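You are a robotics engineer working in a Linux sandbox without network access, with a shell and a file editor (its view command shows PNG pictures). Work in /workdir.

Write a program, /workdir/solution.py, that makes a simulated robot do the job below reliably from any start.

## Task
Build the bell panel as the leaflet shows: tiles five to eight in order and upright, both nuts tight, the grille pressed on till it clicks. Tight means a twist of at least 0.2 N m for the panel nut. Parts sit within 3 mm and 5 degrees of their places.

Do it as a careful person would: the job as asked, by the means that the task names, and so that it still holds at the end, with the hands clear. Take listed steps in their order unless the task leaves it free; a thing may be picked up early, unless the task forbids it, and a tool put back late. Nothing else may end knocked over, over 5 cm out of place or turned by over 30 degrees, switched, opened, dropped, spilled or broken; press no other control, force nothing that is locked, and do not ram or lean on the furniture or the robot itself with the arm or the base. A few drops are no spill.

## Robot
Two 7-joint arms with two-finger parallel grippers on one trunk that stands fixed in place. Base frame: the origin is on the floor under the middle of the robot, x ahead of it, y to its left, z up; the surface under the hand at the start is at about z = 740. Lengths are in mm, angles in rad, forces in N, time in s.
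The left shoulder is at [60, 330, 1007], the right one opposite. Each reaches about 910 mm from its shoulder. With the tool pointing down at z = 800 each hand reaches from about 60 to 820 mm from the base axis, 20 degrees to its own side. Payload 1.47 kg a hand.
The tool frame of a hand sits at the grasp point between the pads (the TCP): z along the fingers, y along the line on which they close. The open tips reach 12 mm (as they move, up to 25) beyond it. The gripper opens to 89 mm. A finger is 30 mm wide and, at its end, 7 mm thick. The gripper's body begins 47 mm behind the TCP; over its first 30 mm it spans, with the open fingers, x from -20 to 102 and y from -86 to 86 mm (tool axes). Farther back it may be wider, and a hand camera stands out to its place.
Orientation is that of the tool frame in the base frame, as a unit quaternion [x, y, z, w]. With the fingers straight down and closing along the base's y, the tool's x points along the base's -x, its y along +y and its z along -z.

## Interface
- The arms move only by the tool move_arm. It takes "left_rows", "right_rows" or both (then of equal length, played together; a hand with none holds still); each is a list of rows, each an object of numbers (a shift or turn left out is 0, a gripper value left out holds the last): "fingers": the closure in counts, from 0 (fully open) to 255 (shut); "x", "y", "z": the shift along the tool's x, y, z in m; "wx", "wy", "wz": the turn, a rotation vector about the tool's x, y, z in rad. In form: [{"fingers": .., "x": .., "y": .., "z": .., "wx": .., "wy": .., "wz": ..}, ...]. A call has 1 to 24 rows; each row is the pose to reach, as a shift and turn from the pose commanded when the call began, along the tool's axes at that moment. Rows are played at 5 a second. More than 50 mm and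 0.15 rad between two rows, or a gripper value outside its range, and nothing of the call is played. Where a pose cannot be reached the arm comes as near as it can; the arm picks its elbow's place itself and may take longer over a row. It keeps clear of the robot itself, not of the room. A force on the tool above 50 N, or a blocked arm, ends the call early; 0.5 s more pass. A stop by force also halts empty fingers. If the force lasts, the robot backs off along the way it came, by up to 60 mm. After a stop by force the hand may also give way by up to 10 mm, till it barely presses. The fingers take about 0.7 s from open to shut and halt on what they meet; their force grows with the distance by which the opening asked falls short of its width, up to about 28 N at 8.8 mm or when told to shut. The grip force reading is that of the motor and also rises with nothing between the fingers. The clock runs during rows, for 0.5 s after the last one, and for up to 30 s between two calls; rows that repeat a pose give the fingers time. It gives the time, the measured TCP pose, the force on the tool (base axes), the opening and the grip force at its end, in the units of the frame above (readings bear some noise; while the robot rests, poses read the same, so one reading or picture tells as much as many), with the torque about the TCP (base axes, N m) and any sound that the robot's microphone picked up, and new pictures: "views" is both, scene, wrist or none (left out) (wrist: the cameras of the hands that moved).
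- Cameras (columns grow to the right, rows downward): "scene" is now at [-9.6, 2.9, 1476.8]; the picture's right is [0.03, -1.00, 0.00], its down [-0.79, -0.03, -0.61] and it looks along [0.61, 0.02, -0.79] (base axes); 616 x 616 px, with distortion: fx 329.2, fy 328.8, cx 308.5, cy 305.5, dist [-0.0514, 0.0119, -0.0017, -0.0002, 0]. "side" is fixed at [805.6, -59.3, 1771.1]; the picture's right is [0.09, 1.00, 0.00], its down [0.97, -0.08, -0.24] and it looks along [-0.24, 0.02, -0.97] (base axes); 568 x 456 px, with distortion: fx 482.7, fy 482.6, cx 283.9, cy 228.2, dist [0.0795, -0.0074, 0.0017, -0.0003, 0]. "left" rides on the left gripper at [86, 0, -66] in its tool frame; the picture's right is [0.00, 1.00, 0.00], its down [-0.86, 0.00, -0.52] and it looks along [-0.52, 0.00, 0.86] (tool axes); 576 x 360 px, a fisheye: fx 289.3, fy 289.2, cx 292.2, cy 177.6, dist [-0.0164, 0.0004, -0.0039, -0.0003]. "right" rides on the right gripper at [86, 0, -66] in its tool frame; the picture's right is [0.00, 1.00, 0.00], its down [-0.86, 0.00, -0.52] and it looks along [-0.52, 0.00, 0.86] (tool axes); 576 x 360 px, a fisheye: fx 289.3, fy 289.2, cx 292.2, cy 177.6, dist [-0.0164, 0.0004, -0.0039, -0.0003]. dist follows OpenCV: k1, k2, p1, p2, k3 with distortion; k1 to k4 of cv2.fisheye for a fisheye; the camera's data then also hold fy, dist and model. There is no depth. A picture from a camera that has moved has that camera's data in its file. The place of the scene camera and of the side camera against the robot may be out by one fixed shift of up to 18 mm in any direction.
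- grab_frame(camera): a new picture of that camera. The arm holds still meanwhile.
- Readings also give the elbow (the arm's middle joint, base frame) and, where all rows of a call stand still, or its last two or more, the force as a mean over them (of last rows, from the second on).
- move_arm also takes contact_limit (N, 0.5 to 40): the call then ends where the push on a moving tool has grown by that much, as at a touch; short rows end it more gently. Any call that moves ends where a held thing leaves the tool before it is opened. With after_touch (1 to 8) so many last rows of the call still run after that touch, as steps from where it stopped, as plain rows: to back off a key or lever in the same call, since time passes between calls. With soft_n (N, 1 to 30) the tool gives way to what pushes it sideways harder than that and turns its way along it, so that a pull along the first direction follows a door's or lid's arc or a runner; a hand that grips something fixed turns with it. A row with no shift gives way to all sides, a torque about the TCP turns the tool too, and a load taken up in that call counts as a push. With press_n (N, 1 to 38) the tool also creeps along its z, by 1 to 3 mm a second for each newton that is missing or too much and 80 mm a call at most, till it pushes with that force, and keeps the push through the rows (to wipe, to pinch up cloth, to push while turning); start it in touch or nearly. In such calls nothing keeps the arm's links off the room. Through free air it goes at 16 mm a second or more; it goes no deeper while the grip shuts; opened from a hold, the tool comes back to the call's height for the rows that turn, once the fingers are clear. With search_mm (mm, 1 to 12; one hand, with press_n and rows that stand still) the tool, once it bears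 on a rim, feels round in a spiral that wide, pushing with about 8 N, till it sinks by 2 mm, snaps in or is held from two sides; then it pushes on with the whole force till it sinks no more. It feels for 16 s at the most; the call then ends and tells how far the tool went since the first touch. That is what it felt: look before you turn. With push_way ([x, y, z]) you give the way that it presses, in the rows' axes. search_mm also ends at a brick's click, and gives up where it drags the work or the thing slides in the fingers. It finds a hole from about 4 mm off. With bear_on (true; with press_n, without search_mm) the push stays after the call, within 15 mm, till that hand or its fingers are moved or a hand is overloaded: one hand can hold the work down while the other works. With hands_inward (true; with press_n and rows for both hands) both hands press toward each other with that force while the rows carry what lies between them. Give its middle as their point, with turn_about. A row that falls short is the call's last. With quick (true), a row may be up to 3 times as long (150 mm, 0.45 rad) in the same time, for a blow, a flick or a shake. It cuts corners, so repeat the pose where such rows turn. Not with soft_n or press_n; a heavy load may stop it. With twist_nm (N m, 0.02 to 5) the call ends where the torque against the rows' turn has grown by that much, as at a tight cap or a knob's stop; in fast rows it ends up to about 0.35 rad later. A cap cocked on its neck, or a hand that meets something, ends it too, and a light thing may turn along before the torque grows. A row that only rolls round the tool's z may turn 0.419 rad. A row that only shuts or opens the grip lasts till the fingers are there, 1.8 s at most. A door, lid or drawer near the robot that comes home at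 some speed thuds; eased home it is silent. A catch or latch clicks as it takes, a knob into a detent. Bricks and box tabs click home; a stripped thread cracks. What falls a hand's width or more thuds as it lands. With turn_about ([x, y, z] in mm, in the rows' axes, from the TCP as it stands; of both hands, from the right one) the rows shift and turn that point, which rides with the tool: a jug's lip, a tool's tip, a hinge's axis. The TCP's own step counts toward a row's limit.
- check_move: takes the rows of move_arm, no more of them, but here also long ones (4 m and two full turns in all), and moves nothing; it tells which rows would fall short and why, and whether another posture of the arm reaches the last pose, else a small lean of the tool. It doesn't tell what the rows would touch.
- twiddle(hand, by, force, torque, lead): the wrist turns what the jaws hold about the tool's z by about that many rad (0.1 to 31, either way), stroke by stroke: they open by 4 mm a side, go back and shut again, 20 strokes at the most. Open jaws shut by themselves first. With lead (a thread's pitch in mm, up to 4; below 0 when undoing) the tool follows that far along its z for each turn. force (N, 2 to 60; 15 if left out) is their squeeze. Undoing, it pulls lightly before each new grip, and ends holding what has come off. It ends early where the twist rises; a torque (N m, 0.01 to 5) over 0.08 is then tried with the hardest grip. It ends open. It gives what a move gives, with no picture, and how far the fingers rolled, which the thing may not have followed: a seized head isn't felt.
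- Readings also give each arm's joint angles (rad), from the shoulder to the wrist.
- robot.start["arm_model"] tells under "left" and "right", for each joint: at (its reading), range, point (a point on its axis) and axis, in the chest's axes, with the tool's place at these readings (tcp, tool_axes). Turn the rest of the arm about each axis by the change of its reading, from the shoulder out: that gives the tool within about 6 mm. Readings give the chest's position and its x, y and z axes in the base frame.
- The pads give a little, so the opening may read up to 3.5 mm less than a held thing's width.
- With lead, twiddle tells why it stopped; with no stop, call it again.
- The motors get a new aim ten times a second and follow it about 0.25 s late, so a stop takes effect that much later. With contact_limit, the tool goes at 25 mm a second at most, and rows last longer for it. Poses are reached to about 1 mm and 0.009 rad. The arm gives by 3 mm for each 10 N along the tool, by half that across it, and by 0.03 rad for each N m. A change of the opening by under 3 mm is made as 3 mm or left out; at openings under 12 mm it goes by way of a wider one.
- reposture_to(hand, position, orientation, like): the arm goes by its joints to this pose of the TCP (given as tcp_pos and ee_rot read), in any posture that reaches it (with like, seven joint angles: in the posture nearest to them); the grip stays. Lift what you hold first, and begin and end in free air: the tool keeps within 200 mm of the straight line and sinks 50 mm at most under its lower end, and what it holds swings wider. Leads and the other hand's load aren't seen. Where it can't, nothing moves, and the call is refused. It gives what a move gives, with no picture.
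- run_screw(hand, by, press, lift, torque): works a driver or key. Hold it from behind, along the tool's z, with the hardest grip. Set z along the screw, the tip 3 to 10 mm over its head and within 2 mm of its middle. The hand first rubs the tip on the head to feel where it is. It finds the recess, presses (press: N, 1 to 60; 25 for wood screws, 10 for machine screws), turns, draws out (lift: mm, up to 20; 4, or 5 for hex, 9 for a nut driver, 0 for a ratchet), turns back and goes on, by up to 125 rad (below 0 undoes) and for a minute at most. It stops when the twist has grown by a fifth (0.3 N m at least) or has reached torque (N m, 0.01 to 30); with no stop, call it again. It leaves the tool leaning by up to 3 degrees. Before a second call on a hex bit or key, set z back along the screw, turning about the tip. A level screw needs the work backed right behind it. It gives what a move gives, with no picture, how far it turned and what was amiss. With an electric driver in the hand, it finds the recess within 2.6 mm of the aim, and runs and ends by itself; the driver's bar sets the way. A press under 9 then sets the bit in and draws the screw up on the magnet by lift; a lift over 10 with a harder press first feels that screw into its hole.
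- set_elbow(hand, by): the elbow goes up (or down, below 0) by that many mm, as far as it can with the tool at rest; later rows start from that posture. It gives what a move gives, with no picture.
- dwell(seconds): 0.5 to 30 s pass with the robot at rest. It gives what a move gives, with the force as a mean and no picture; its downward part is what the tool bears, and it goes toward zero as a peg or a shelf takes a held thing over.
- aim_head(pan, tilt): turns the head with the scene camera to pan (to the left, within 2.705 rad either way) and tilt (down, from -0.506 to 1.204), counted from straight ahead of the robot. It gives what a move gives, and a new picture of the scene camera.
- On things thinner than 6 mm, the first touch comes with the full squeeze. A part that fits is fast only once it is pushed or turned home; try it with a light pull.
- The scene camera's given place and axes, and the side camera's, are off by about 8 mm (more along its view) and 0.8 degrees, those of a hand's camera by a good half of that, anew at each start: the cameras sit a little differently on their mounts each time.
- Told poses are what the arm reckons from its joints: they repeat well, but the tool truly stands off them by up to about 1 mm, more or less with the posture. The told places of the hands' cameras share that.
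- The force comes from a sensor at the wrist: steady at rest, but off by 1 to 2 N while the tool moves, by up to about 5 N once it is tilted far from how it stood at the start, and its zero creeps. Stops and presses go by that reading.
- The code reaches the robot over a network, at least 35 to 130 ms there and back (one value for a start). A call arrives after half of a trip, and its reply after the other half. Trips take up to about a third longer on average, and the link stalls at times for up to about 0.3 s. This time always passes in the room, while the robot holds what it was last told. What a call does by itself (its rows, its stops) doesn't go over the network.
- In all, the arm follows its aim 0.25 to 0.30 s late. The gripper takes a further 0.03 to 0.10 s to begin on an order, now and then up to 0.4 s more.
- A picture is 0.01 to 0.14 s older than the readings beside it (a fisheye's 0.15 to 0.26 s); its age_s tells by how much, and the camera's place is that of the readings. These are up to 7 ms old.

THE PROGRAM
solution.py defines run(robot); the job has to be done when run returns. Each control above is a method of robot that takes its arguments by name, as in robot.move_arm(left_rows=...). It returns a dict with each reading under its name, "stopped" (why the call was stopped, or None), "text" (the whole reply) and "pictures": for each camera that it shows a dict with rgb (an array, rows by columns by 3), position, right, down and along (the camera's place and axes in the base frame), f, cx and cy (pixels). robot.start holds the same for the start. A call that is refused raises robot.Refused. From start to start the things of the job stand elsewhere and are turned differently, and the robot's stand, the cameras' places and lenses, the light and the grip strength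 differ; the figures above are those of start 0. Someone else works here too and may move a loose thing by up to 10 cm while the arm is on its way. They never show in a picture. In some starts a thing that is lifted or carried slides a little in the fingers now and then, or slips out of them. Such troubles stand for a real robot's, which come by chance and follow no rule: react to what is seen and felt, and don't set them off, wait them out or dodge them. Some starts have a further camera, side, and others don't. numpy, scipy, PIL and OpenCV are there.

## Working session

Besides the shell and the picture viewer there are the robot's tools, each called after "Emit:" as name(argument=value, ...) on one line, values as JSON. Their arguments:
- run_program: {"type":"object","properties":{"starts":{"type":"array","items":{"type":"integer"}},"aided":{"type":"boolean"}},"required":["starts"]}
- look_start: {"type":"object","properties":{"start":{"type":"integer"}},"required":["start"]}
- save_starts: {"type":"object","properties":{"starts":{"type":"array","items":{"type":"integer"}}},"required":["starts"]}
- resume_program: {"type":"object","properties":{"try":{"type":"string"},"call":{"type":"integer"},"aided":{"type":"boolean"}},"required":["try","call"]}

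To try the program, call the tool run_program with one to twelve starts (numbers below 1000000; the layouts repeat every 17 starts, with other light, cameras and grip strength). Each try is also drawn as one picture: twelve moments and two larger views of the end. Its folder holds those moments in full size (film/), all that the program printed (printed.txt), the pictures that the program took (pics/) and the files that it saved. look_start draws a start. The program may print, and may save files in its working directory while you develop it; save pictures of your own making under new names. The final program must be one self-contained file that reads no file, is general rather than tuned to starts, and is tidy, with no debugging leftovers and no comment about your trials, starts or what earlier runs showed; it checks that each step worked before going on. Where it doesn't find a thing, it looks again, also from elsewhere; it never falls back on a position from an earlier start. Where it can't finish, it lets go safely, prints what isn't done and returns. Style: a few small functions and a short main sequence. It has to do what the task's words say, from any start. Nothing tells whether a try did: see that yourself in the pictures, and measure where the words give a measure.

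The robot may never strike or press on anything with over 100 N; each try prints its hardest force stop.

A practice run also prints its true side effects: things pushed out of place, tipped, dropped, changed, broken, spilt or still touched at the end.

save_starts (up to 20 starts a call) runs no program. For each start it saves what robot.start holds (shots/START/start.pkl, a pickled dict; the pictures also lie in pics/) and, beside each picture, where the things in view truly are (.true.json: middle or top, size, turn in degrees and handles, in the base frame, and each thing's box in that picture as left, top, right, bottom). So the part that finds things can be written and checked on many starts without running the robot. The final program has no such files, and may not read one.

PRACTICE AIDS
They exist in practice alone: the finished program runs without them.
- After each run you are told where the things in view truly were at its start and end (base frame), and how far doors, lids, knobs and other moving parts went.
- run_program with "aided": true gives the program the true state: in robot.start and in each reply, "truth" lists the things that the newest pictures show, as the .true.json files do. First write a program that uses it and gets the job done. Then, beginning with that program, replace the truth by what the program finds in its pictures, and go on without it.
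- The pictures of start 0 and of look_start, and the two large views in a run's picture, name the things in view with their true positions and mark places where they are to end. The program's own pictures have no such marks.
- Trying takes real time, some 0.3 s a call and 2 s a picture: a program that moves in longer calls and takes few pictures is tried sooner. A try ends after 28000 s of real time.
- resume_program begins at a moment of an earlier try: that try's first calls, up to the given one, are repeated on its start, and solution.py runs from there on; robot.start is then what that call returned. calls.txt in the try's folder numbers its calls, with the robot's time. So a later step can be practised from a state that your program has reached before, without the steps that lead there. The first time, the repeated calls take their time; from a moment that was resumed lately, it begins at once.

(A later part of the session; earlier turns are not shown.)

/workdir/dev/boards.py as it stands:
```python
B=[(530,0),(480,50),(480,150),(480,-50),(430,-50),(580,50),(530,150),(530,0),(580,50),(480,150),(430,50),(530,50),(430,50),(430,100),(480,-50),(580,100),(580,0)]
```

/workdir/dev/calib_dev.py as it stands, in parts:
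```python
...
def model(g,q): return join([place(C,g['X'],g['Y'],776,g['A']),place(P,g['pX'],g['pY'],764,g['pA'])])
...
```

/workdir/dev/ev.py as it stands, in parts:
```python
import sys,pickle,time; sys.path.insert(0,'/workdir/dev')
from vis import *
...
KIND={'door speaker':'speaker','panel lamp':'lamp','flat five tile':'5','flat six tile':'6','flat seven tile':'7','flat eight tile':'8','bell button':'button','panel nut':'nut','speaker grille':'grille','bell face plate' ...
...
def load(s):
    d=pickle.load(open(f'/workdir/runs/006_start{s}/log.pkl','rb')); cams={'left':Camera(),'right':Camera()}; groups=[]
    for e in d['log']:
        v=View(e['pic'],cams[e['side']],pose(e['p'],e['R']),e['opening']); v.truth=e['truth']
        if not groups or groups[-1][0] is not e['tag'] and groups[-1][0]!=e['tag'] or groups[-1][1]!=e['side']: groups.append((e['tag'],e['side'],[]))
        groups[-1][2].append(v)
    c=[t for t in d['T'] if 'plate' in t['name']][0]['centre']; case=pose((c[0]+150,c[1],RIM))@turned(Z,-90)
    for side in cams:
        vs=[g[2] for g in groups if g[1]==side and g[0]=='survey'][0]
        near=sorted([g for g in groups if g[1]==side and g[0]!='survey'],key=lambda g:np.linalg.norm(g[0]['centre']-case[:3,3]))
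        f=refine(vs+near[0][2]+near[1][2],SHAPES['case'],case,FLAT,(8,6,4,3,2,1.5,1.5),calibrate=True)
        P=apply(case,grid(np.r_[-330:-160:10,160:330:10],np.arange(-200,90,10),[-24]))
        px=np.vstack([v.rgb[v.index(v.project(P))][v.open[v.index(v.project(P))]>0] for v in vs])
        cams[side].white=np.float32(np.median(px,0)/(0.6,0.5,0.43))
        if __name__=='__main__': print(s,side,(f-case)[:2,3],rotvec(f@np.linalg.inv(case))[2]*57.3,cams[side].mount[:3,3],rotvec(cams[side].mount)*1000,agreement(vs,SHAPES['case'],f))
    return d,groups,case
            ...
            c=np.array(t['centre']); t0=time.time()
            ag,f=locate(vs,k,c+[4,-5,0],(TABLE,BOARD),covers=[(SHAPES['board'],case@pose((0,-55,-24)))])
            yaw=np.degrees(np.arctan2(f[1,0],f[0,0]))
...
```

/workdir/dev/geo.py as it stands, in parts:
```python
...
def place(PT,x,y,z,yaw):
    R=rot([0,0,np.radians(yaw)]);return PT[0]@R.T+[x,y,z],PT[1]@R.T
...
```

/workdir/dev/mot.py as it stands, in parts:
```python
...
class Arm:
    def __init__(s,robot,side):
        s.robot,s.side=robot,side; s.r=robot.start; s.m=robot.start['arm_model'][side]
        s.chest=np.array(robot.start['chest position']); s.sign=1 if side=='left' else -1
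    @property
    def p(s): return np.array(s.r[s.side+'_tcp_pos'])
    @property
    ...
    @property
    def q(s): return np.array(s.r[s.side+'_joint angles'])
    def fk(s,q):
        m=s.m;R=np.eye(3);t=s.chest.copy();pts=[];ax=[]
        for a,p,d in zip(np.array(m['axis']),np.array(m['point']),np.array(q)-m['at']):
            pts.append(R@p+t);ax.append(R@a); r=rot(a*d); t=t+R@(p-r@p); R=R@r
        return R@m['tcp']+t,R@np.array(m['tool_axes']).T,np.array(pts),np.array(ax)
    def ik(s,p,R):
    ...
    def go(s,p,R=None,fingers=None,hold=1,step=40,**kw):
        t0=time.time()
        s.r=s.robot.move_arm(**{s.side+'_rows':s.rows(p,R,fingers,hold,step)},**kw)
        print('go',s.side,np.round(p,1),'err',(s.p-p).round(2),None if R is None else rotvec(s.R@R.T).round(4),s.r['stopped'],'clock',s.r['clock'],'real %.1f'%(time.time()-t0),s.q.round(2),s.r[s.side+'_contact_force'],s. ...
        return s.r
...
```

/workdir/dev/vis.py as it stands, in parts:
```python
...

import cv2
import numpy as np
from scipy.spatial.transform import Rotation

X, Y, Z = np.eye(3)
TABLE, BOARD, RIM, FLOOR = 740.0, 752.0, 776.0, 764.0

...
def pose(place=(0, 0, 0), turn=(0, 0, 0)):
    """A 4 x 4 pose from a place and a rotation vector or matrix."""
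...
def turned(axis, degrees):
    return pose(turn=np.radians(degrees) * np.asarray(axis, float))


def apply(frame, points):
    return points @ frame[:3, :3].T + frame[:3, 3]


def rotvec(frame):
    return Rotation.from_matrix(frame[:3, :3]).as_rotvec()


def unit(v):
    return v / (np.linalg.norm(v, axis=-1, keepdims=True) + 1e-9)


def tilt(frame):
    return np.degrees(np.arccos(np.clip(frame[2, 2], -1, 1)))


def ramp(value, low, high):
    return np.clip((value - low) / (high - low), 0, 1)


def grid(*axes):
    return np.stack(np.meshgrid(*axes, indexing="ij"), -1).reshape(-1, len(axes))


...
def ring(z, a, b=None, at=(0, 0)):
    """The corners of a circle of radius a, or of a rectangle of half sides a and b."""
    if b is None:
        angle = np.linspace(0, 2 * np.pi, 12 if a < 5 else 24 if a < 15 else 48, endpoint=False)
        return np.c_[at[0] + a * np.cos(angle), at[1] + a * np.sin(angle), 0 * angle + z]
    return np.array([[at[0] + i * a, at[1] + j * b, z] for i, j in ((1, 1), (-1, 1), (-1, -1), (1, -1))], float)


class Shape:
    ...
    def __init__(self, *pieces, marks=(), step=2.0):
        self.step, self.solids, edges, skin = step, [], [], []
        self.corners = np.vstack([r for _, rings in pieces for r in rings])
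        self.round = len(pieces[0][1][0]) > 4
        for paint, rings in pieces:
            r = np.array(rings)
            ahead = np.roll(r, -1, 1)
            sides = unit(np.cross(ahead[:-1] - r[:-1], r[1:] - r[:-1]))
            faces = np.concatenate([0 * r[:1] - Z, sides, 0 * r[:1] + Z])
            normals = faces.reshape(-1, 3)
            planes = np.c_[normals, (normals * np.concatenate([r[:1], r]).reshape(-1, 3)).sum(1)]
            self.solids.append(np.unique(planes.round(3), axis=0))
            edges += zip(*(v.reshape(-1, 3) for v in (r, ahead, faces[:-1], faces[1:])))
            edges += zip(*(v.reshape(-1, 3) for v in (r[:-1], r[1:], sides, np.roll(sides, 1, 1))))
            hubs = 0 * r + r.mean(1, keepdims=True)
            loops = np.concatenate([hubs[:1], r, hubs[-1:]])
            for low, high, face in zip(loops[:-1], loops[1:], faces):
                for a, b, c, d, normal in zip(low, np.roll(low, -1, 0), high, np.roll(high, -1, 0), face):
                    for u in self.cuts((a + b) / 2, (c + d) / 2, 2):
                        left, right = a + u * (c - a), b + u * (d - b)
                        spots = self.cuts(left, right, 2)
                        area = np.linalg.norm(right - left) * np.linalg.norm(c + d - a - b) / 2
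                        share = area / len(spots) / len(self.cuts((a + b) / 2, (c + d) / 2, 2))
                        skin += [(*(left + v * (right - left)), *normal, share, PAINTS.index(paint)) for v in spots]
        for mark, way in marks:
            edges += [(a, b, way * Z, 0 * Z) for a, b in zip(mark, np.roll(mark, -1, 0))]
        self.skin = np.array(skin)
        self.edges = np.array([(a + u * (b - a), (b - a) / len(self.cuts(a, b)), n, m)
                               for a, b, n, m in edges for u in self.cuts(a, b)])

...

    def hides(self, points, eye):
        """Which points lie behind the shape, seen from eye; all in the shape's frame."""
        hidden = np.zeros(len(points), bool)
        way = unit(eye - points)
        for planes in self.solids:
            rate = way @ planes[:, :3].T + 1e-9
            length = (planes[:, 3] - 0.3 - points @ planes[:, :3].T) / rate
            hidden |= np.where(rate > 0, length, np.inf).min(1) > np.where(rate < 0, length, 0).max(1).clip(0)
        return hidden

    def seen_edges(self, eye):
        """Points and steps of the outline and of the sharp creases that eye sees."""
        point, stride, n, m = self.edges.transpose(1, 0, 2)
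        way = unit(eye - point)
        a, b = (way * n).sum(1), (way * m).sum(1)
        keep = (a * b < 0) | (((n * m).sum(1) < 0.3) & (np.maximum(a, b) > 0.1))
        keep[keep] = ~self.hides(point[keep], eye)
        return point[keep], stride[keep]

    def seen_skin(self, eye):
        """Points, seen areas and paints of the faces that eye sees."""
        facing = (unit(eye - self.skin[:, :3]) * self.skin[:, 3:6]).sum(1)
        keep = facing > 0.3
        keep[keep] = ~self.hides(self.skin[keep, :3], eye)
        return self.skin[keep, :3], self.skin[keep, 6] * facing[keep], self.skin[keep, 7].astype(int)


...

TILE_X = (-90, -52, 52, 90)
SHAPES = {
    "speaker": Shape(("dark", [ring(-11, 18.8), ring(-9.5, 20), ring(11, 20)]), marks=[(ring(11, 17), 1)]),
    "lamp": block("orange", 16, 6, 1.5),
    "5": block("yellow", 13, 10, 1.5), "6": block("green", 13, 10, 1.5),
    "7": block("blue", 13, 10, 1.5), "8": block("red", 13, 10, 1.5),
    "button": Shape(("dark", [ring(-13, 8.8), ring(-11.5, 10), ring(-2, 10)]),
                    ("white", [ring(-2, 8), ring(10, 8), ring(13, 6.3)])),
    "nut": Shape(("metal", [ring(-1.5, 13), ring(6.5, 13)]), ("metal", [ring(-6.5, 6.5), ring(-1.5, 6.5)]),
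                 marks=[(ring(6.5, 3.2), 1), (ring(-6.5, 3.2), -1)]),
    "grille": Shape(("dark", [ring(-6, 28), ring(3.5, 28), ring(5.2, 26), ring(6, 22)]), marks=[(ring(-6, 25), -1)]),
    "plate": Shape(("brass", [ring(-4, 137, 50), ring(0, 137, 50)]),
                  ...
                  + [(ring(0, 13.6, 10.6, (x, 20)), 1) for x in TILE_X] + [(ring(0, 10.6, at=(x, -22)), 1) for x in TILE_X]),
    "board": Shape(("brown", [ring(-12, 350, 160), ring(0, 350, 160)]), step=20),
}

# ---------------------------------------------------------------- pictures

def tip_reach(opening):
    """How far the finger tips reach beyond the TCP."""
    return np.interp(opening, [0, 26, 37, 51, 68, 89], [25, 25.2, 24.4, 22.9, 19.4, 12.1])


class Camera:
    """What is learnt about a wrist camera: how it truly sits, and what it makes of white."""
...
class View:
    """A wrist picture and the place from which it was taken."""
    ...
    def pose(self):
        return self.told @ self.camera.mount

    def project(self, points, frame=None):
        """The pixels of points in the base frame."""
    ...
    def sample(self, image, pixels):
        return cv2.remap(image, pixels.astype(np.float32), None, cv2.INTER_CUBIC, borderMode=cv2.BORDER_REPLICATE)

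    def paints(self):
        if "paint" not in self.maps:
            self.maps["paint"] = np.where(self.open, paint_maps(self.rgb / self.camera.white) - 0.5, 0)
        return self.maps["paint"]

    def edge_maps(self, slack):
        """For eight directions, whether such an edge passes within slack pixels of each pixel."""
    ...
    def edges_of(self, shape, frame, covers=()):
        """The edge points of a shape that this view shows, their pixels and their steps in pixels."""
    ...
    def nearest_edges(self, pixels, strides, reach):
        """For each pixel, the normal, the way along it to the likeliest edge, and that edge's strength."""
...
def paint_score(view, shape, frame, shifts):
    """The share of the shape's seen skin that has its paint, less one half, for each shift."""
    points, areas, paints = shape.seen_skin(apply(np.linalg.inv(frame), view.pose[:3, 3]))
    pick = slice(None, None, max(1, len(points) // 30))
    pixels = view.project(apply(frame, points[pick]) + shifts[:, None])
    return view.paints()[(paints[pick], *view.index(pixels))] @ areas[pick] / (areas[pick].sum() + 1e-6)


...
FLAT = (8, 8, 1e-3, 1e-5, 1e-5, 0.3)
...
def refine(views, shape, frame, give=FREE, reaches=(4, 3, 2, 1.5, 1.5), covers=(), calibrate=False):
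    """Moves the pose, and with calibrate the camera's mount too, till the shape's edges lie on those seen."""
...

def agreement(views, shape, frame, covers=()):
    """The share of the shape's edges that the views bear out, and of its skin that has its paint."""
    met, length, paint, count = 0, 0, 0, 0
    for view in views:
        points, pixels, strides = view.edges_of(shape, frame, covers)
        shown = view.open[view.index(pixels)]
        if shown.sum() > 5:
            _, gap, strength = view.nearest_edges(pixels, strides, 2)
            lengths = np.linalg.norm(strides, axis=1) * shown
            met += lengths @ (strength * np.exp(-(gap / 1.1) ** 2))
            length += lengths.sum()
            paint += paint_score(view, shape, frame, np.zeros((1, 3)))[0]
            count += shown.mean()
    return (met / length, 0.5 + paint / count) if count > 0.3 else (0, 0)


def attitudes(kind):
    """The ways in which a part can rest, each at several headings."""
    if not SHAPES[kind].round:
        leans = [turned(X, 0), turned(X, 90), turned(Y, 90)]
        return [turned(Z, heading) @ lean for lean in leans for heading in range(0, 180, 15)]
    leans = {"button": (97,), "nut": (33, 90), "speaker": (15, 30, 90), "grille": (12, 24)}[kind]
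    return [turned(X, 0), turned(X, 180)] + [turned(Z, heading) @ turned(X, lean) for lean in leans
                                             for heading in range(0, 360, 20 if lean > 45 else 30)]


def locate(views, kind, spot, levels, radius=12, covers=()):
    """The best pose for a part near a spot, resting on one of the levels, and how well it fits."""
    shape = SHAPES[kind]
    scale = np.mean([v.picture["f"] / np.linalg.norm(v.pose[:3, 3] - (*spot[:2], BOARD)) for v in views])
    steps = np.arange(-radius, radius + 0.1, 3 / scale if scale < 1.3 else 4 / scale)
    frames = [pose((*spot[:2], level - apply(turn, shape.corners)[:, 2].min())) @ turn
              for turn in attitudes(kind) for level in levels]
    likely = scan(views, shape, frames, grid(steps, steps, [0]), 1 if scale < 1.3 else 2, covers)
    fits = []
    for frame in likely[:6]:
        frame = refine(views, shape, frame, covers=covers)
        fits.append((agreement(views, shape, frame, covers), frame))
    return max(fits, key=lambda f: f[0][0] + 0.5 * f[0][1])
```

View /workdir/pics/m0.png

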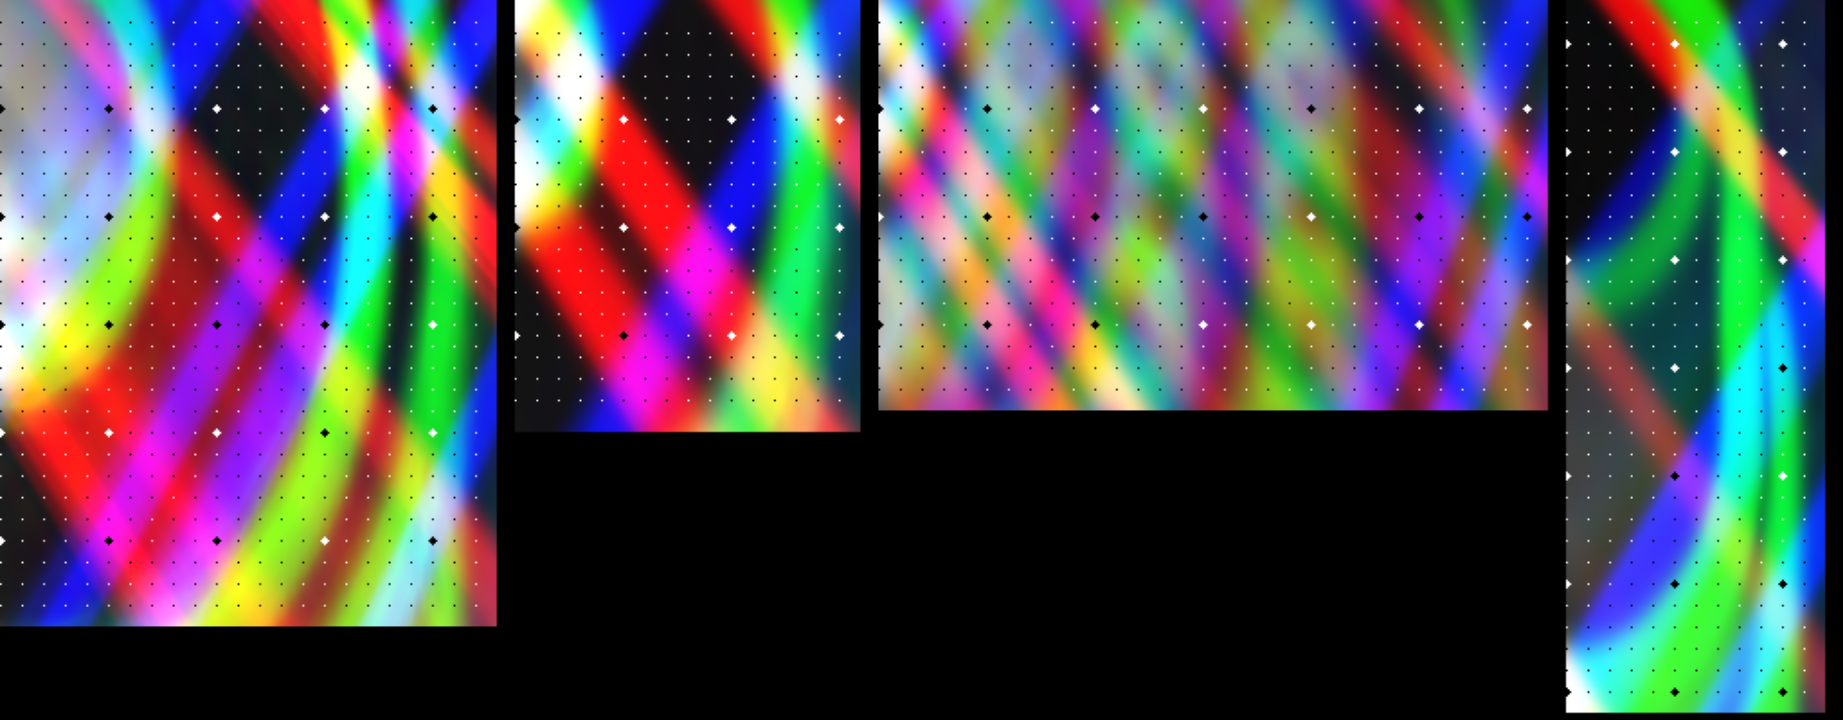

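```bash
cd /workdir; python - <<'E'
import re
s=open('dev/vis.py').read()
s=s.replace('marks=[(ring(11, 17), 1)]','marks=[(ring(11, 16.6), 1)]')
s=s.replace('[ring(-13, 8.8), ring(-11.5, 10), ring(-2, 10)]','[ring(-13, 8.8), ring(-11.5, 10), ring(-1.5, 10)]').replace('[ring(-2, 8), ring(10, 8), ring(13, 6.3)]','[ring(-1.5, 8), ring(10, 8), ring(13, 6.2)]')
s=s.replace('[ring(-6, 28), ring(3.5, 28), ring(5.2, 26), ring(6, 22)]','[ring(-6, 28), ring(4.2, 28), ring(6, 25)]')
s=s.replace('marks=[(ring(6.5, 3.2), 1), (ring(-6.5, 3.2), -1)]','marks=[(ring(6.5, 3), 1), (ring(-6.5, 3), -1)] * 2')
i=s.index('def agreement'); j=s.index('def attitudes')
s=s[:i]+'''class Fit:
    """A pose of a part, with the shares of its edges and of its paint that the views bear out."""

    def __init__(self, views, kind, frame, covers=()):
        self.kind, self.pose, self.place = kind, frame, frame[:3, 3]
        met, length, paint, count = 0, 1e-6, 0, 1e-6
        for view in views:
            points, pixels, strides = view.edges_of(SHAPES[kind], frame, covers)
            shown = view.open[view.index(pixels)]
            if shown.sum() > 5:
                _, gap, strength = view.nearest_edges(pixels, strides, 2)
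                lengths = np.linalg.norm(strides, axis=1) * shown
                met += lengths @ (strength * np.exp(-(gap / 1.1) ** 2))
                length += lengths.sum()
                paint += paint_score(view, SHAPES[kind], frame, np.zeros((1, 3)))[0]
                count += shown.mean()
        self.edges, self.paint = met / length * (count > 0.3), np.clip(0.5 + paint / count, 0, 1)
        self.quality = self.edges * ramp(self.paint, 0.2, 0.7)
        self.merit = (self.edges - 0.3) * length ** 0.7 * self.paint


'''+s[j:]
i=s.index('    fits = []\n    for frame in likely')
s=s[:i]+'''    fits = [Fit(views, kind, refine(views, shape, frame, covers=covers), covers) for frame in likely[:6]]
    best = max(fits, key=lambda fit: fit.merit)
    foot = apply(best.pose, shape.corners)[:, 2].min()
    level = min(levels, key=lambda z: abs(z - foot))
    if tilt(best.pose) < 10 and abs(best.place[2] + shape.corners[:, 2].min() - level) < 3.5:
        frame = pose((*best.place[:2], level - shape.corners[:, 2].min())) @ turned(Z, heading(best.pose))
        flat = Fit(views, kind, refine(views, shape, frame, FLAT, covers=covers), covers)
        if flat.edges > best.edges - 0.12:
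            return flat
    return best


def striking_spots(views, middle, half):
    """For each kind of part, the spots of the bench that stand out in its paints, the strongest first."""
    xs, ys = (np.arange(m - h, m + h, 2.0) for m, h in zip(middle, half))
    points = grid(xs, ys, [BOARD + 6]).reshape(len(xs), len(ys), 3)
    total, weights = 0, 1e-3
    for view in views:
        pixels = view.project(points)
        index = view.index(pixels)
        flat = (view.log[index] * 45).astype(np.uint8)
        odd = np.linalg.norm(flat - cv2.medianBlur(flat, 45).astype(np.float32), axis=2) / 45
        odd = cv2.morphologyEx(ramp(odd, 0.1, 0.6), cv2.MORPH_OPEN, np.ones((4, 4)))
        weight = view.open[index] * (300 / np.linalg.norm(points - view.pose[:3, 3], axis=2)) ** 4
        total = total + weight * odd * (view.paints()[(slice(None), *index)] + 0.5)
        weights = weights + weight
    spots = {}
    for kind in PARTS:
        own = np.unique(SHAPES[kind].skin[:, 7]).astype(int)
        score = cv2.GaussianBlur((total[own].sum(0) / weights).astype(np.float32), (0, 0), SHAPES[kind].corners.max() / 4)
        peaks = (score == cv2.dilate(score, np.ones((15, 15)))) & (score > 0.04)
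        spots[kind] = points[peaks][np.argsort(-score[peaks])]
    return spots
'''
s=s.replace('def ramp(','''def heading(frame):
    return np.degrees(np.arctan2(frame[1, 0], frame[0, 0]))


def ramp(''')
s=s.replace('TILE_X = (','PARTS = {"speaker": 1, "lamp": 1, "5": 1, "6": 1, "7": 1, "8": 1, "button": 4, "nut": 2, "grille": 1}\nTILE_X = (')
s=s.replace('for heading in','for way in').replace('turned(Z, heading) @','turned(Z, way) @')
open('dev/vis.py','w').write(s)
s=open('dev/ev.py').read()
s=s.replace(",agreement(vs,SHAPES['case'],f))",",Fit(vs,'case',f).edges)").replace("ag,f=locate(","F=locate(").replace("            yaw=np","            f=F.pose; ag=(F.edges,F.paint)\n            yaw=np")
open('dev/ev.py','w').write(s)
E
cat > dev/ev2.py <<'E'
from ev import *
for s in map(int,sys.argv[1:]):
    d,groups,case=load(s); V=[v for g in groups if g[0]=='survey' for v in g[2]]; t0=time.time()
    board=case@pose((0,-55,-24)); covers=[(SHAPES['board'],board)]
    spots=striking_spots(V,board[:2,3],(215,450)); print(s,'%.1fs'%(time.time()-t0))
    for k,S in spots.items():
        T=[t for t in d['T'] if KIND.get(t['name'])==k]; out=[]
        L=apply(np.linalg.inv(case),S); S=S[~((abs(L[:,0])<143)&((abs(L[:,1])<54)|(abs(L[:,1]+150)<54)))]
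        for i,p in enumerate(S[:{'nut':14,'button':14}.get(k,3)]):
            vs=sorted([v for v in V if v.open[v.index(v.project(p[None]))][0]],key=lambda v:np.linalg.norm(v.pose[:3,3]-p))[:4]
            if not vs: continue
            F=locate(vs,k,p,(TABLE,BOARD),14,covers)
            e=min(T,key=lambda t:np.linalg.norm(F.place-t['centre'])); dist=np.linalg.norm(F.place-e['centre'])
            near=min(d['T'],key=lambda t:np.linalg.norm(F.place-t['centre'])); nn=KIND.get(near['name']) if np.linalg.norm(F.place-near['centre'])<25 else '-'
            if dist<12: out.append('[%d:OK %.0f/%.0f T%d/%d q%.2f n%d]'%(i,np.linalg.norm(p[:2]-e['centre'][:2]),dist,tilt(F.pose),e['tilt'],F.quality,len(vs)))
            elif F.quality>0.3: out.append('%d:%s q%.2f'%(i,nn,F.quality))
        print('  ',k,len(S),*out, 'MISSING' if sum('OK' in o for o in out)<len(T) else '')
    print('%.0fs'%(time.time()-t0))
E
cd dev; (python ev2.py 17 18 19 > /tmp/a.txt &) ; python ev2.py 20 21 22 > /tmp/b.txt; sleep 5; cat /tmp/a.txt /tmp/b.txt
```

```text
17 0.6s
   speaker 20 0:- q0.33 1:- q0.33 MISSING
   lamp 1 [0:OK 1/1 T9/0 q0.75 n4] 
   5 1 [0:OK 1/2 T0/0 q0.67 n4] 
   6 1 [0:OK 2/1 T0/0 q0.78 n4] 
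   7 1 [0:OK 4/1 T0/0 q0.87 n4] 
   8 1 [0:OK 1/1 T0/0 q0.80 n4] 
   button 30 1:- q0.35 [5:OK 11/3 T89/90 q0.68 n4] 6:- q0.42 8:speaker q0.49 [9:OK 5/1 T0/0 q0.75 n4] 10:- q0.34 [11:OK 6/1 T0/0 q0.77 n4] [12:OK 3/1 T0/0 q0.77 n4] 13:- q0.35 
   nut 35 0:- q0.35 1:- q0.48 2:- q0.38 [4:OK 1/4 T23/0 q0.67 n4] 5:button q0.51 6:- q0.41 7:- q0.32 8:button q0.49 9:speaker q0.60 10:button q0.50 11:button q0.49 12:- q0.39 13:- q0.48 MISSING
   grille 16 1:- q0.34 MISSING
18s
18 0.5s
   speaker 23 [0:OK 11/1 T0/0 q0.73 n3] 1:- q0.35 2:- q0.41 
   lamp 1 [0:OK 3/1 T0/0 q0.84 n4] 
   5 1 [0:OK 6/2 T90/0 q0.70 n4] 
   6 1 [0:OK 2/1 T0/0 q0.73 n4] 
   7 1 [0:OK 1/1 T75/0 q0.78 n4] 
   8 1 [0:OK 3/1 T0/0 q0.85 n4] 
   button 25 0:- q0.34 3:- q0.31 5:- q0.32 7:speaker q0.53 [8:OK 10/3 T88/90 q0.64 n4] 9:grille q0.62 [10:OK 2/1 T0/0 q0.75 n4] 11:nut q0.36 [12:OK 2/1 T0/0 q0.75 n4] MISSING
   nut 28 0:- q0.38 1:- q0.36 3:- q0.37 6:- q0.35 7:- q0.33 8:speaker q0.56 9:button q0.57 10:button q0.35 11:grille q0.67 12:button q0.40 MISSING
   grille 18 0:speaker q0.44 1:- q0.32 2:- q0.36 MISSING
19s
19 0.6s
   speaker 24 [0:OK 2/2 T31/27 q0.63 n4] 1:- q0.43 2:- q0.32 
   lamp 1 [0:OK 3/4 T12/0 q0.71 n3] 
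   5 1 [0:OK 3/3 T84/90 q0.78 n4] 
   6 1 [0:OK 1/1 T92/90 q0.87 n4] 
   7 1 [0:OK 2/1 T0/0 q0.80 n4] 
   8 1 [0:OK 1/1 T0/0 q0.68 n4] 
   button 33 0:speaker q0.49 3:- q0.33 4:- q0.31 5:- q0.35 6:- q0.31 7:- q0.55 8:- q0.39 10:nut q0.33 12:nut q0.46 13:grille q0.46 MISSING
   nut 31 5:- q0.31 6:speaker q0.55 7:- q0.48 8:- q0.31 9:- q0.35 10:- q0.36 [11:OK 3/1 T0/0 q0.68 n4] [12:OK 8/1 T0/0 q0.78 n4] 13:grille q0.50 
   grille 21 0:speaker q0.43 1:- q0.38 2:- q0.31 MISSING
19s
20 0.5s
   speaker 24 0:grille q0.52 1:- q0.37 2:- q0.39 MISSING
   lamp 1 [0:OK 4/2 T0/0 q0.78 n4] 
   5 1 [0:OK 1/0 T91/90 q0.86 n4] 
   6 1 [0:OK 1/2 T88/90 q0.83 n4] 
   7 1 [0:OK 1/1 T0/0 q0.85 n4] 
   8 1 [0:OK 5/1 T0/0 q0.83 n4] 
   button 26 0:- q0.47 2:- q0.34 4:- q0.37 5:- q0.35 6:nut q0.41 [8:OK 1/1 T0/0 q0.74 n4] 9:speaker q0.57 10:speaker q0.54 [11:OK 6/1 T0/0 q0.75 n4] [12:OK 7/1 T0/0 q0.74 n4] [13:OK 4/0 T0/0 q0.75 n4] 
   nut 32 0:- q0.40 1:- q0.34 2:- q0.44 4:- q0.36 5:- q0.30 [6:OK 1/2 T10/0 q0.69 n4] [7:OK 0/1 T0/0 q0.71 n4] 8:button q0.49 9:speaker q0.58 10:button q0.39 11:button q0.50 12:button q0.37 13:- q0.44 
   grille 20 [0:OK 4/1 T23/23 q0.93 n4] 1:- q0.32 2:- q0.36 
18s
21 0.5s
   speaker 22 0:- q0.31 1:grille q0.65 2:- q0.42 MISSING
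   lamp 1 [0:OK 8/4 T93/90 q0.56 n4] 
   5 1 [0:OK 6/1 T0/0 q0.62 n4] 
   6 1 [0:OK 1/1 T0/0 q0.77 n4] 
   7 1 [0:OK 0/2 T88/90 q0.82 n4] 
   8 1 [0:OK 2/1 T95/90 q0.82 n4] 
   button 37 1:- q0.36 2:- q0.36 3:- q0.34 8:- q0.39 9:nut q0.39 10:speaker q0.53 [11:OK 1/1 T0/0 q0.66 n4] 12:- q0.37 MISSING
   nut 34 1:- q0.31 4:- q0.35 5:- q0.50 7:- q0.31 8:- q0.41 [9:OK 5/3 T19/0 q0.65 n4] 10:- q0.36 11:8 q0.45 12:button q0.47 13:8 q0.40 MISSING
   grille 18 0:- q0.35 [1:OK 9/2 T0/0 q0.86 n4] 2:- q0.43 
19s
22 0.5s
   speaker 21 [0:OK 0/1 T29/33 q0.66 n4] 1:- q0.42 2:- q0.44 
   lamp 1 [0:OK 4/1 T0/0 q0.75 n3] 
   5 1 [0:OK 3/1 T0/0 q0.78 n4] 
   6 1 [0:OK 1/3 T88/90 q0.88 n4] 
   7 1 [0:OK 1/1 T0/0 q0.87 n4] 
   8 1 [0:OK 2/1 T0/0 q0.82 n4] 
   button 33 0:speaker q0.50 2:- q0.34 3:- q0.31 4:- q0.33 6:nut q0.42 7:- q0.33 8:nut q0.60 9:6 q0.43 [10:OK 7/1 T0/0 q0.79 n4] 11:- q0.38 [12:OK 2/1 T0/0 q0.75 n4] 13:- q0.41 MISSING
   nut 31 0:speaker q0.61 1:- q0.31 2:- q0.32 3:- q0.33 4:- q0.35 5:- q0.42 6:nut q0.44 7:- q0.39 [8:OK 9/3 T32/30 q0.73 n4] 9:- q0.43 10:button q0.47 11:button q0.36 13:- q0.39 MISSING
   grille 20 0:speaker q0.54 1:- q0.42 2:- q0.39 MISSING
19s
```

```bash
cd /workdir; cat > dev/ink.py <<'E'
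from ev import *
acc={}; lamp=[]
for s in range(17,23):
    d,groups,case=load(s)
    for t,side,vs in groups:
        if t=='survey': continue
        k=KIND[t['name']]
        if k not in '5678' and k!='lamp': continue
        F=locate(vs,k,np.array(t['centre']),(TABLE,BOARD)); f=F.pose
        if k=='lamp':
            if t['tilt']:
                G=grid(np.arange(13,-13,-.2),np.arange(-18,18,.2)); up=np.sign(f[2,1])
                away=np.dot(f[:2,2],f[:2,3]-(case@pose((0,-55,0)))[:2,3])>0
                P=np.c_[G[:,1],0*G[:,0]+6*up,G[:,0]*(1 if away else -1)]
                lamp+= [v.sample(v.picture['rgb'],v.project(apply(f,P)).reshape(130,180,2))[:,:,::-1] for v in vs]
            continue
        if t['tilt']: continue
        if np.cos(np.radians(heading(f)-t['yaw']))<0: f=f@turned(Z,180)
        G=grid(np.arange(10,-10.1,-.25),np.arange(-10,10.1,.25)); P=np.c_[G[:,1],G[:,0],0*G[:,0]+11.5]
        p=np.mean([(lambda a:a/np.percentile(a,75))(v.sample(v.rgb,v.project(apply(f,P)).reshape(81,81,2)).max(2)) for v in vs],0)
        acc.setdefault(k,[]).append(p)
rows=[np.hstack([cv2.resize(np.clip(p*220,0,255).astype(np.uint8),None,fx=2,fy=2) for p in (acc[k]*3)[:6]]) for k in '5678']
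im=cv2.cvtColor(np.vstack(rows),cv2.COLOR_GRAY2BGR); L=np.vstack(lamp); L=cv2.resize(L,None,fx=648/L.shape[0]*1.5,fy=648/L.shape[0])
cv2.imwrite('/workdir/pics/m0.png',np.hstack([im,L]))
for k in acc:
    m=1-np.mean(acc[k],0); print(k,m[:,22:59].mean(1)[4:-4:2])
E
cd dev; python ink.py
```

```text
5 [0.22 0.13 0.08 0.14 0.29 0.42 0.42 0.32 0.21 0.16 0.17 0.23 0.33 0.44 0.47 0.42 0.32 0.22 0.18 0.18 0.22 0.29 0.36 0.42 0.42 0.33 0.19 0.07 0.06 0.18 0.38 0.47 0.34 0.15 0.07 0.13 0.22]
6 [0.27 0.18 0.1  0.09 0.16 0.26 0.33 0.35 0.3  0.24 0.19 0.19 0.25 0.34 0.41 0.42 0.38 0.33 0.3  0.29 0.29 0.3  0.32 0.35 0.34 0.27 0.16 0.06 0.05 0.16 0.33 0.41 0.31 0.15 0.07 0.09 0.17]
7 [0.35 0.21 0.12 0.16 0.31 0.45 0.48 0.39 0.27 0.19 0.16 0.15 0.16 0.16 0.16 0.16 0.16 0.17 0.17 0.17 0.17 0.17 0.17 0.17 0.17 0.15 0.11 0.07 0.08 0.19 0.37 0.45 0.35 0.19 0.11 0.13 0.18]
8 [0.2  0.13 0.09 0.11 0.19 0.3  0.36 0.37 0.35 0.33 0.31 0.31 0.32 0.34 0.35 0.35 0.34 0.33 0.31 0.31 0.31 0.32 0.34 0.37 0.36 0.3  0.19 0.09 0.09 0.2  0.35 0.4  0.29 0.15 0.09 0.15 0.25]
```

View /workdir/pics/m0.png

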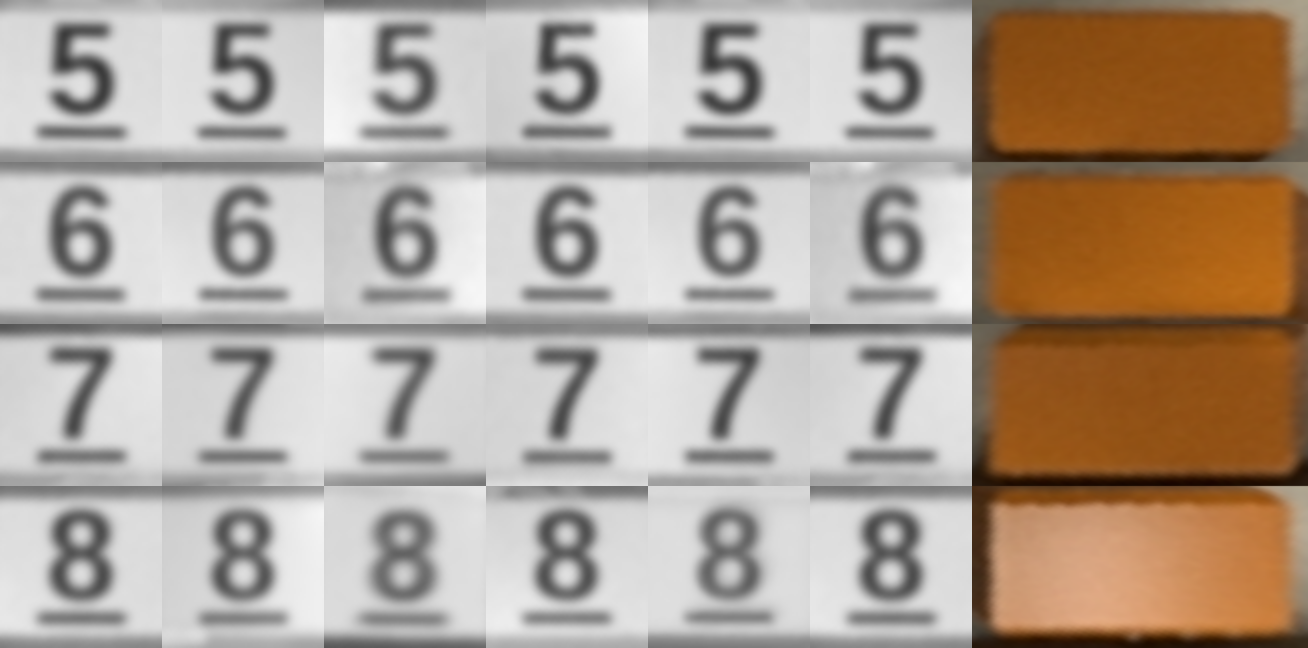

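```bash
cd /workdir; df -h /workdir | tail -1; python - <<'E'
s=open('dev/vis.py').read()
i=s.index('    def hides(self'); j=s.index('    def seen_edges')
s=s[:i]+'''    def depth(self, points, way, inset=0.0):
        """How far from each point, along its way, the shape ends; 0 where the way misses it."""
        result = np.zeros(len(points))
        for planes in self.solids:
            rate = way @ planes[:, :3].T + 1e-9
            length = (planes[:, 3] - inset - points @ planes[:, :3].T) / rate
            leave = np.where(rate > 0, length, np.inf).min(1)
            result = np.maximum(result, np.where(leave > np.where(rate < 0, length, -np.inf).max(1), leave, 0))
        return result

    def hides(self, points, eye):
        return self.depth(points, unit(eye - points), 0.3) > 0

'''+s[j:]
s=s.replace('ring(-12, 350, 160), ring(0, 350, 160)','ring(-12, 160, 350), ring(0, 160, 350)')
open('dev/vis.py','w').write(s)
E
cat > dev/p1.py <<'E'
"""Builds the bell panel: speaker, lamp, tiles, buttons, face plate, nuts and grille, in the leaflet's order.

Each part is found by fitting its edges to pictures of the wrist cameras. A part that has fallen over, or
that the right arm for its place cannot reach, is first stood up on a free spot of the board.
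Lengths are in mm; poses are 4 x 4 matrices in the base frame.
"""
E
sed -n '/^import itertools/,/^def paint_score/p' dev/vis.py | sed '1,2d;$d' >> dev/p1.py
cat > dev/p2.py <<'E'
# ---------------------------------------------------------------- fitting shapes to pictures

FREE = (8, 8, 8, 0.3, 0.3, 0.3)
FLAT = (8, 8, 1e-3, 1e-5, 1e-5, 0.3)
LEVEL = (2, 2, 1, 1e-5, 1e-5, 0.02)
IN_GRIP = (1, 0.1, 1, 0.003, 0.05, 0.003)
MOUNT = (3, 3, 6, 0.01, 0.01, 0.01)


def paint_score(view, shape, frame, shifts):
    """The share of the shape's seen skin that has its paint, less one half, for each shift."""
    points, areas, paints = shape.seen_skin(apply(inv(frame), view.pose[:3, 3]))
    pick = slice(None, None, max(1, len(points) // 30))
    pixels = view.project(apply(frame, points[pick]) + shifts[:, None])
    return view.paints()[(paints[pick], *view.index(pixels))] @ areas[pick] / (areas[pick].sum() + 1e-6)


def scan(views, shape, frames, radius, covers=()):
    """Shifts each pose about within a radius; gives each one's best place, the likeliest first."""
    scale = np.mean([v.picture["f"] / norm(v.pose[:3, 3] - frames[0][:3, 3]) for v in views])
    slack = 3 if radius > 40 else 2 if scale > 1.3 else 1
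    steps = np.linspace(-radius, radius, 1 + 2 * int(np.ceil(radius * scale / (slack + 2))))
    shifts, found = grid(steps, steps, [0]), []
    for frame in frames:
        score = np.zeros(len(shifts))
        for view in views:
            points, _, strides = view.edges_of(shape, frame, covers)
            pick = slice(None, None, max(1, len(points) // 40))
            lengths = norm(strides[pick], axis=1)
            bins = np.round(np.arctan2(strides[pick, 1], strides[pick, 0]) * 8 / np.pi).astype(int) % 8
            pixels = view.project(apply(frame, points[pick]) + shifts[:, None])
            score += view.edge_maps(slack)[(bins, *view.index(pixels))] @ lengths / (lengths.sum() + 1e-6)
            score += 0.5 * paint_score(view, shape, frame, shifts)
        found.append((score.max(), pose(shifts[score.argmax()]) @ frame))
    return [frame for _, frame in sorted(found, key=lambda f: -f[0])]


def refine(views, shape, frame, give=FREE, covers=(), axes=np.eye(3), reach=4, calibrate=False):
    """Moves a pose till the shape's edges lie on those seen; give says how freely, along and about the axes.

    With calibrate, the mount of the views' camera is corrected as well."""
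    spread = np.array(give + (MOUNT if calibrate else ()))
    probes = np.diag(([0.2] * 3 + [0.002] * 3) * (len(spread) // 6))
    total = np.zeros(len(spread))

    def moved(change):
        return pose(frame[:3, 3] + axes @ change[:3], pose(turn=axes @ change[3:6])[:3, :3] @ frame[:3, :3])

    def mount(view, change):
        return view.camera.mount @ pose(change[6:9], change[9:]) if calibrate else view.camera.mount

    for within in [r for r in (8, 6, 4, 3, 2, 1.5, 1.5) if r <= reach]:
        rows, gaps, weights = [np.zeros((0, len(spread)))], [[]], [[]]
        for view in views:
            points, pixels, strides = view.edges_of(shape, frame, covers)
            if len(points):
                normal, gap, strength = view.nearest_edges(pixels, strides, within)
                shifts = [view.project(apply(moved(d), points), view.told @ mount(view, d)) - pixels for d in probes]
                rows.append((np.array(shifts) * normal).sum(2).T / probes.diagonal() * spread)
                gaps.append(gap)
                weights.append(strength * np.minimum(norm(strides, axis=1) / 4, 1))
        rows, gaps, weights = np.vstack(rows), np.concatenate(gaps), np.concatenate(weights)
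        step = np.zeros(len(spread))
        for scale in within / np.array([1, 2, 3, 3]):
            weighted = rows.T * (weights / (1 + ((gaps - rows @ step) / scale) ** 2))
            step = np.linalg.solve(weighted @ rows + np.eye(len(spread)), weighted @ gaps - total)
        total += step
        frame, views[0].camera.mount = moved(step * spread), mount(views[0], step * spread)
    return frame


class Fit:
    """A pose of a thing, with the shares of its edges and of its paint that the views bear out."""

    def __init__(self, views, kind, frame, covers=()):
        self.kind, self.pose, self.place = kind, frame, frame[:3, 3]
        met, length, paint, count = 0, 1e-6, 0, 1e-6
        for view in views:
            points, pixels, strides = view.edges_of(SHAPES[kind], frame, covers)
            shown = view.open[view.index(pixels)]
            if shown.sum() > 5:
                _, gap, strength = view.nearest_edges(pixels, strides, 2)
                lengths = norm(strides, axis=1) * shown
                met += lengths @ (strength * np.exp(-(gap / 1.1) ** 2))
                length += lengths.sum()
                paint += paint_score(view, SHAPES[kind], frame, np.zeros((1, 3)))[0]
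                count += shown.mean()
        self.edges, self.paint = met / length * (count > 0.2), np.clip(0.5 + paint / count, 0, 1)
        self.quality = self.edges * ramp(self.paint, 0.2, 0.65)
        self.merit = (self.edges - 0.3) * length ** 0.7 * self.paint


def attitudes(kind):
    """The ways in which a part can rest, each at several headings."""
    if kind == "plate":
        return [turned(Z, way) for way in range(0, 360, 5)]
    if not SHAPES[kind].round:
        return [turned(Z, way) @ lean for lean in (turned(X, 0), turned(X, 90), turned(Y, 90)) for way in range(0, 180, 15)]
    leans = {"button": (97,), "nut": (33, 90), "speaker": (15, 30, 90), "grille": (12, 24, 90)}[kind]
    return [turned(X, 0), turned(X, 180)] + [turned(Z, way) @ turned(X, lean) for lean in leans
                                             for way in range(0, 360, 20 if lean > 45 else 30)]


def resting(kind, attitude, spot, level):
    """The pose in which a part in this attitude rests on a level at a spot."""
    return pose((*spot[:2], level - apply(attitude, SHAPES[kind].corners)[:, 2].min())) @ attitude


def locate(views, kind, spot, levels, radius, covers):
    """The best fit of a part that rests on one of the levels, within a radius of a spot."""
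    shape = SHAPES[kind]
    frames = [resting(kind, attitude, spot, level) for attitude in attitudes(kind) for level in levels]
    fits = [Fit(views, kind, refine(views, shape, frame, FREE, covers), covers)
            for frame in scan(views, shape, frames, radius, covers)[:6]]
    best = max(fits, key=lambda fit: fit.merit)
    for level in levels:
        frame = resting(kind, turned(Z, heading(best.pose)), best.place, level)
        if tilt(best.pose) < (1.5 if kind == "plate" else 10) and abs(frame[2, 3] - best.place[2]) < 3:
            flat = Fit(views, kind, refine(views, shape, frame, FLAT, covers), covers)
            return flat if flat.edges > best.edges - 0.12 else best
    return best


def digit_match(views, kind, frame):
    """How well the top of a tile at this pose shows its digit, upright over the underline."""
    drawn = np.full((200, 180), 255, np.uint8)
    cv2.putText(drawn, kind, (40, 134), cv2.FONT_HERSHEY_SIMPLEX, 5, 0, 18)
    cv2.rectangle(drawn, (35, 158), (145, 172), 0, -1)
    drawn = cv2.GaussianBlur(cv2.resize(drawn, (45, 50), interpolation=cv2.INTER_AREA), (0, 0), 1.2)[5:-4, 5:-5]
    face = apply(frame, grid(np.arange(9, -9.7, -0.4), np.arange(-8, 8.1, 0.4), [11.5])[:, (1, 0, 2)]).reshape(47, 41, 3)
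    total, weights = np.zeros((47, 41), np.float32), 0.15
    for view in views:
        pixels = view.project(face)
        weight = max(0, unit(view.pose[:3, 3] - face[23, 20]) @ frame[:3, 2] - 0.1) * view.open[view.index(pixels)].min()
        patch = view.sample(view.rgb, pixels).max(2)
        total += np.float32(weight) * patch / (np.percentile(patch, 75) + 1)
        weights += weight
    contrast = ramp(total[10:-10, 10:-10].std() / weights, 0, 0.06)
    return cv2.matchTemplate(total, drawn.astype(np.float32), cv2.TM_CCOEFF_NORMED).max() * contrast


def striking_spots(views, points, masks):
    """For each kind of part, those of a grid of points that stand out in its paints, the strongest first."""
    total, weights = 0, 1e-3
    for view, mask in zip(views, masks):
        index = view.index(view.project(points))
        flat = (view.log[index] * 45).astype(np.uint8)
        odd = norm(flat - cv2.medianBlur(flat, 45).astype(np.float32), axis=2) / 45
        odd = cv2.morphologyEx(ramp(odd, 0.1, 0.6) * mask, cv2.MORPH_OPEN, np.ones((4, 4)))
        weight = view.open[index] * (0.1 + 0.9 * mask) * (300 / norm(points - view.pose[:3, 3], axis=2)) ** 4
        total = total + weight * odd * (view.paints()[(slice(None), *index)] + 0.5)
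        weights = weights + weight
    spots = {}
    for kind in PARTS:
        own = np.unique(SHAPES[kind].skin[:, 7]).astype(int)
        score = cv2.GaussianBlur((total[own].sum(0) / weights).astype(np.float32), (0, 0), SHAPES[kind].corners.max() / 4)
        peaks = (score == cv2.dilate(score, np.ones((15, 15)))) & (score > 0.03)
        spots[kind] = points[peaks][np.argsort(-score[peaks])]
    return spots


E
python - <<'E'
s=open('/workdir/dev/p1.py').read()
s=s.replace('import numpy as np\n','import numpy as np\nfrom numpy.linalg import inv, norm\n').replace('np.linalg.norm(','norm(').replace('np.linalg.inv(','inv(')
s=s.replace('PARTS = {"speaker": 1, "lamp": 1, "5": 1, "6": 1, "7": 1, "8": 1, "button": 4, "nut": 2, "grille": 1}','PARTS = {"lamp": 1, "5": 1, "6": 1, "7": 1, "8": 1, "grille": 1, "speaker": 1, "button": 4, "nut": 2}')
s=s.replace('TABLE, BOARD, RIM, FLOOR = 740.0, 752.0, 776.0, 764.0','TABLE, BOARD, BATTENS, CASE = 740.0, 752.0, 760.0, 776.0\nABOVE_ALL = 810.0')
s=s.replace('def apply(','''def raised(frame, by):
    return pose((0, 0, by)) @ frame


def apply(''')
open('/workdir/dev/p1.py','w').write(s)
E
cat > dev/p3.py <<'E'
# ---------------------------------------------------------------- arms

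OPEN = 89.0


class Stuck(Exception):
    """The job cannot go on."""


@functools.lru_cache(None)
def hand_points(opening):
    """Points on the outside of a hand, in its tool frame; those of its body stand a little proud."""
    half, tip = opening / 2, tip_reach(opening)
    across, body = np.linspace(-15, 15, 7), np.linspace(-1, 1, 15)
    finger = np.vstack([grid(across, (half, half + 4, half + 7.5), (tip,)), grid(across, (half, half + 12), (tip - 9, tip - 22)),
                        grid(across * 1.4, (half, half + 14, half + 28), (tip - 36, tip - 50))])
    wide = 70 + opening / 5
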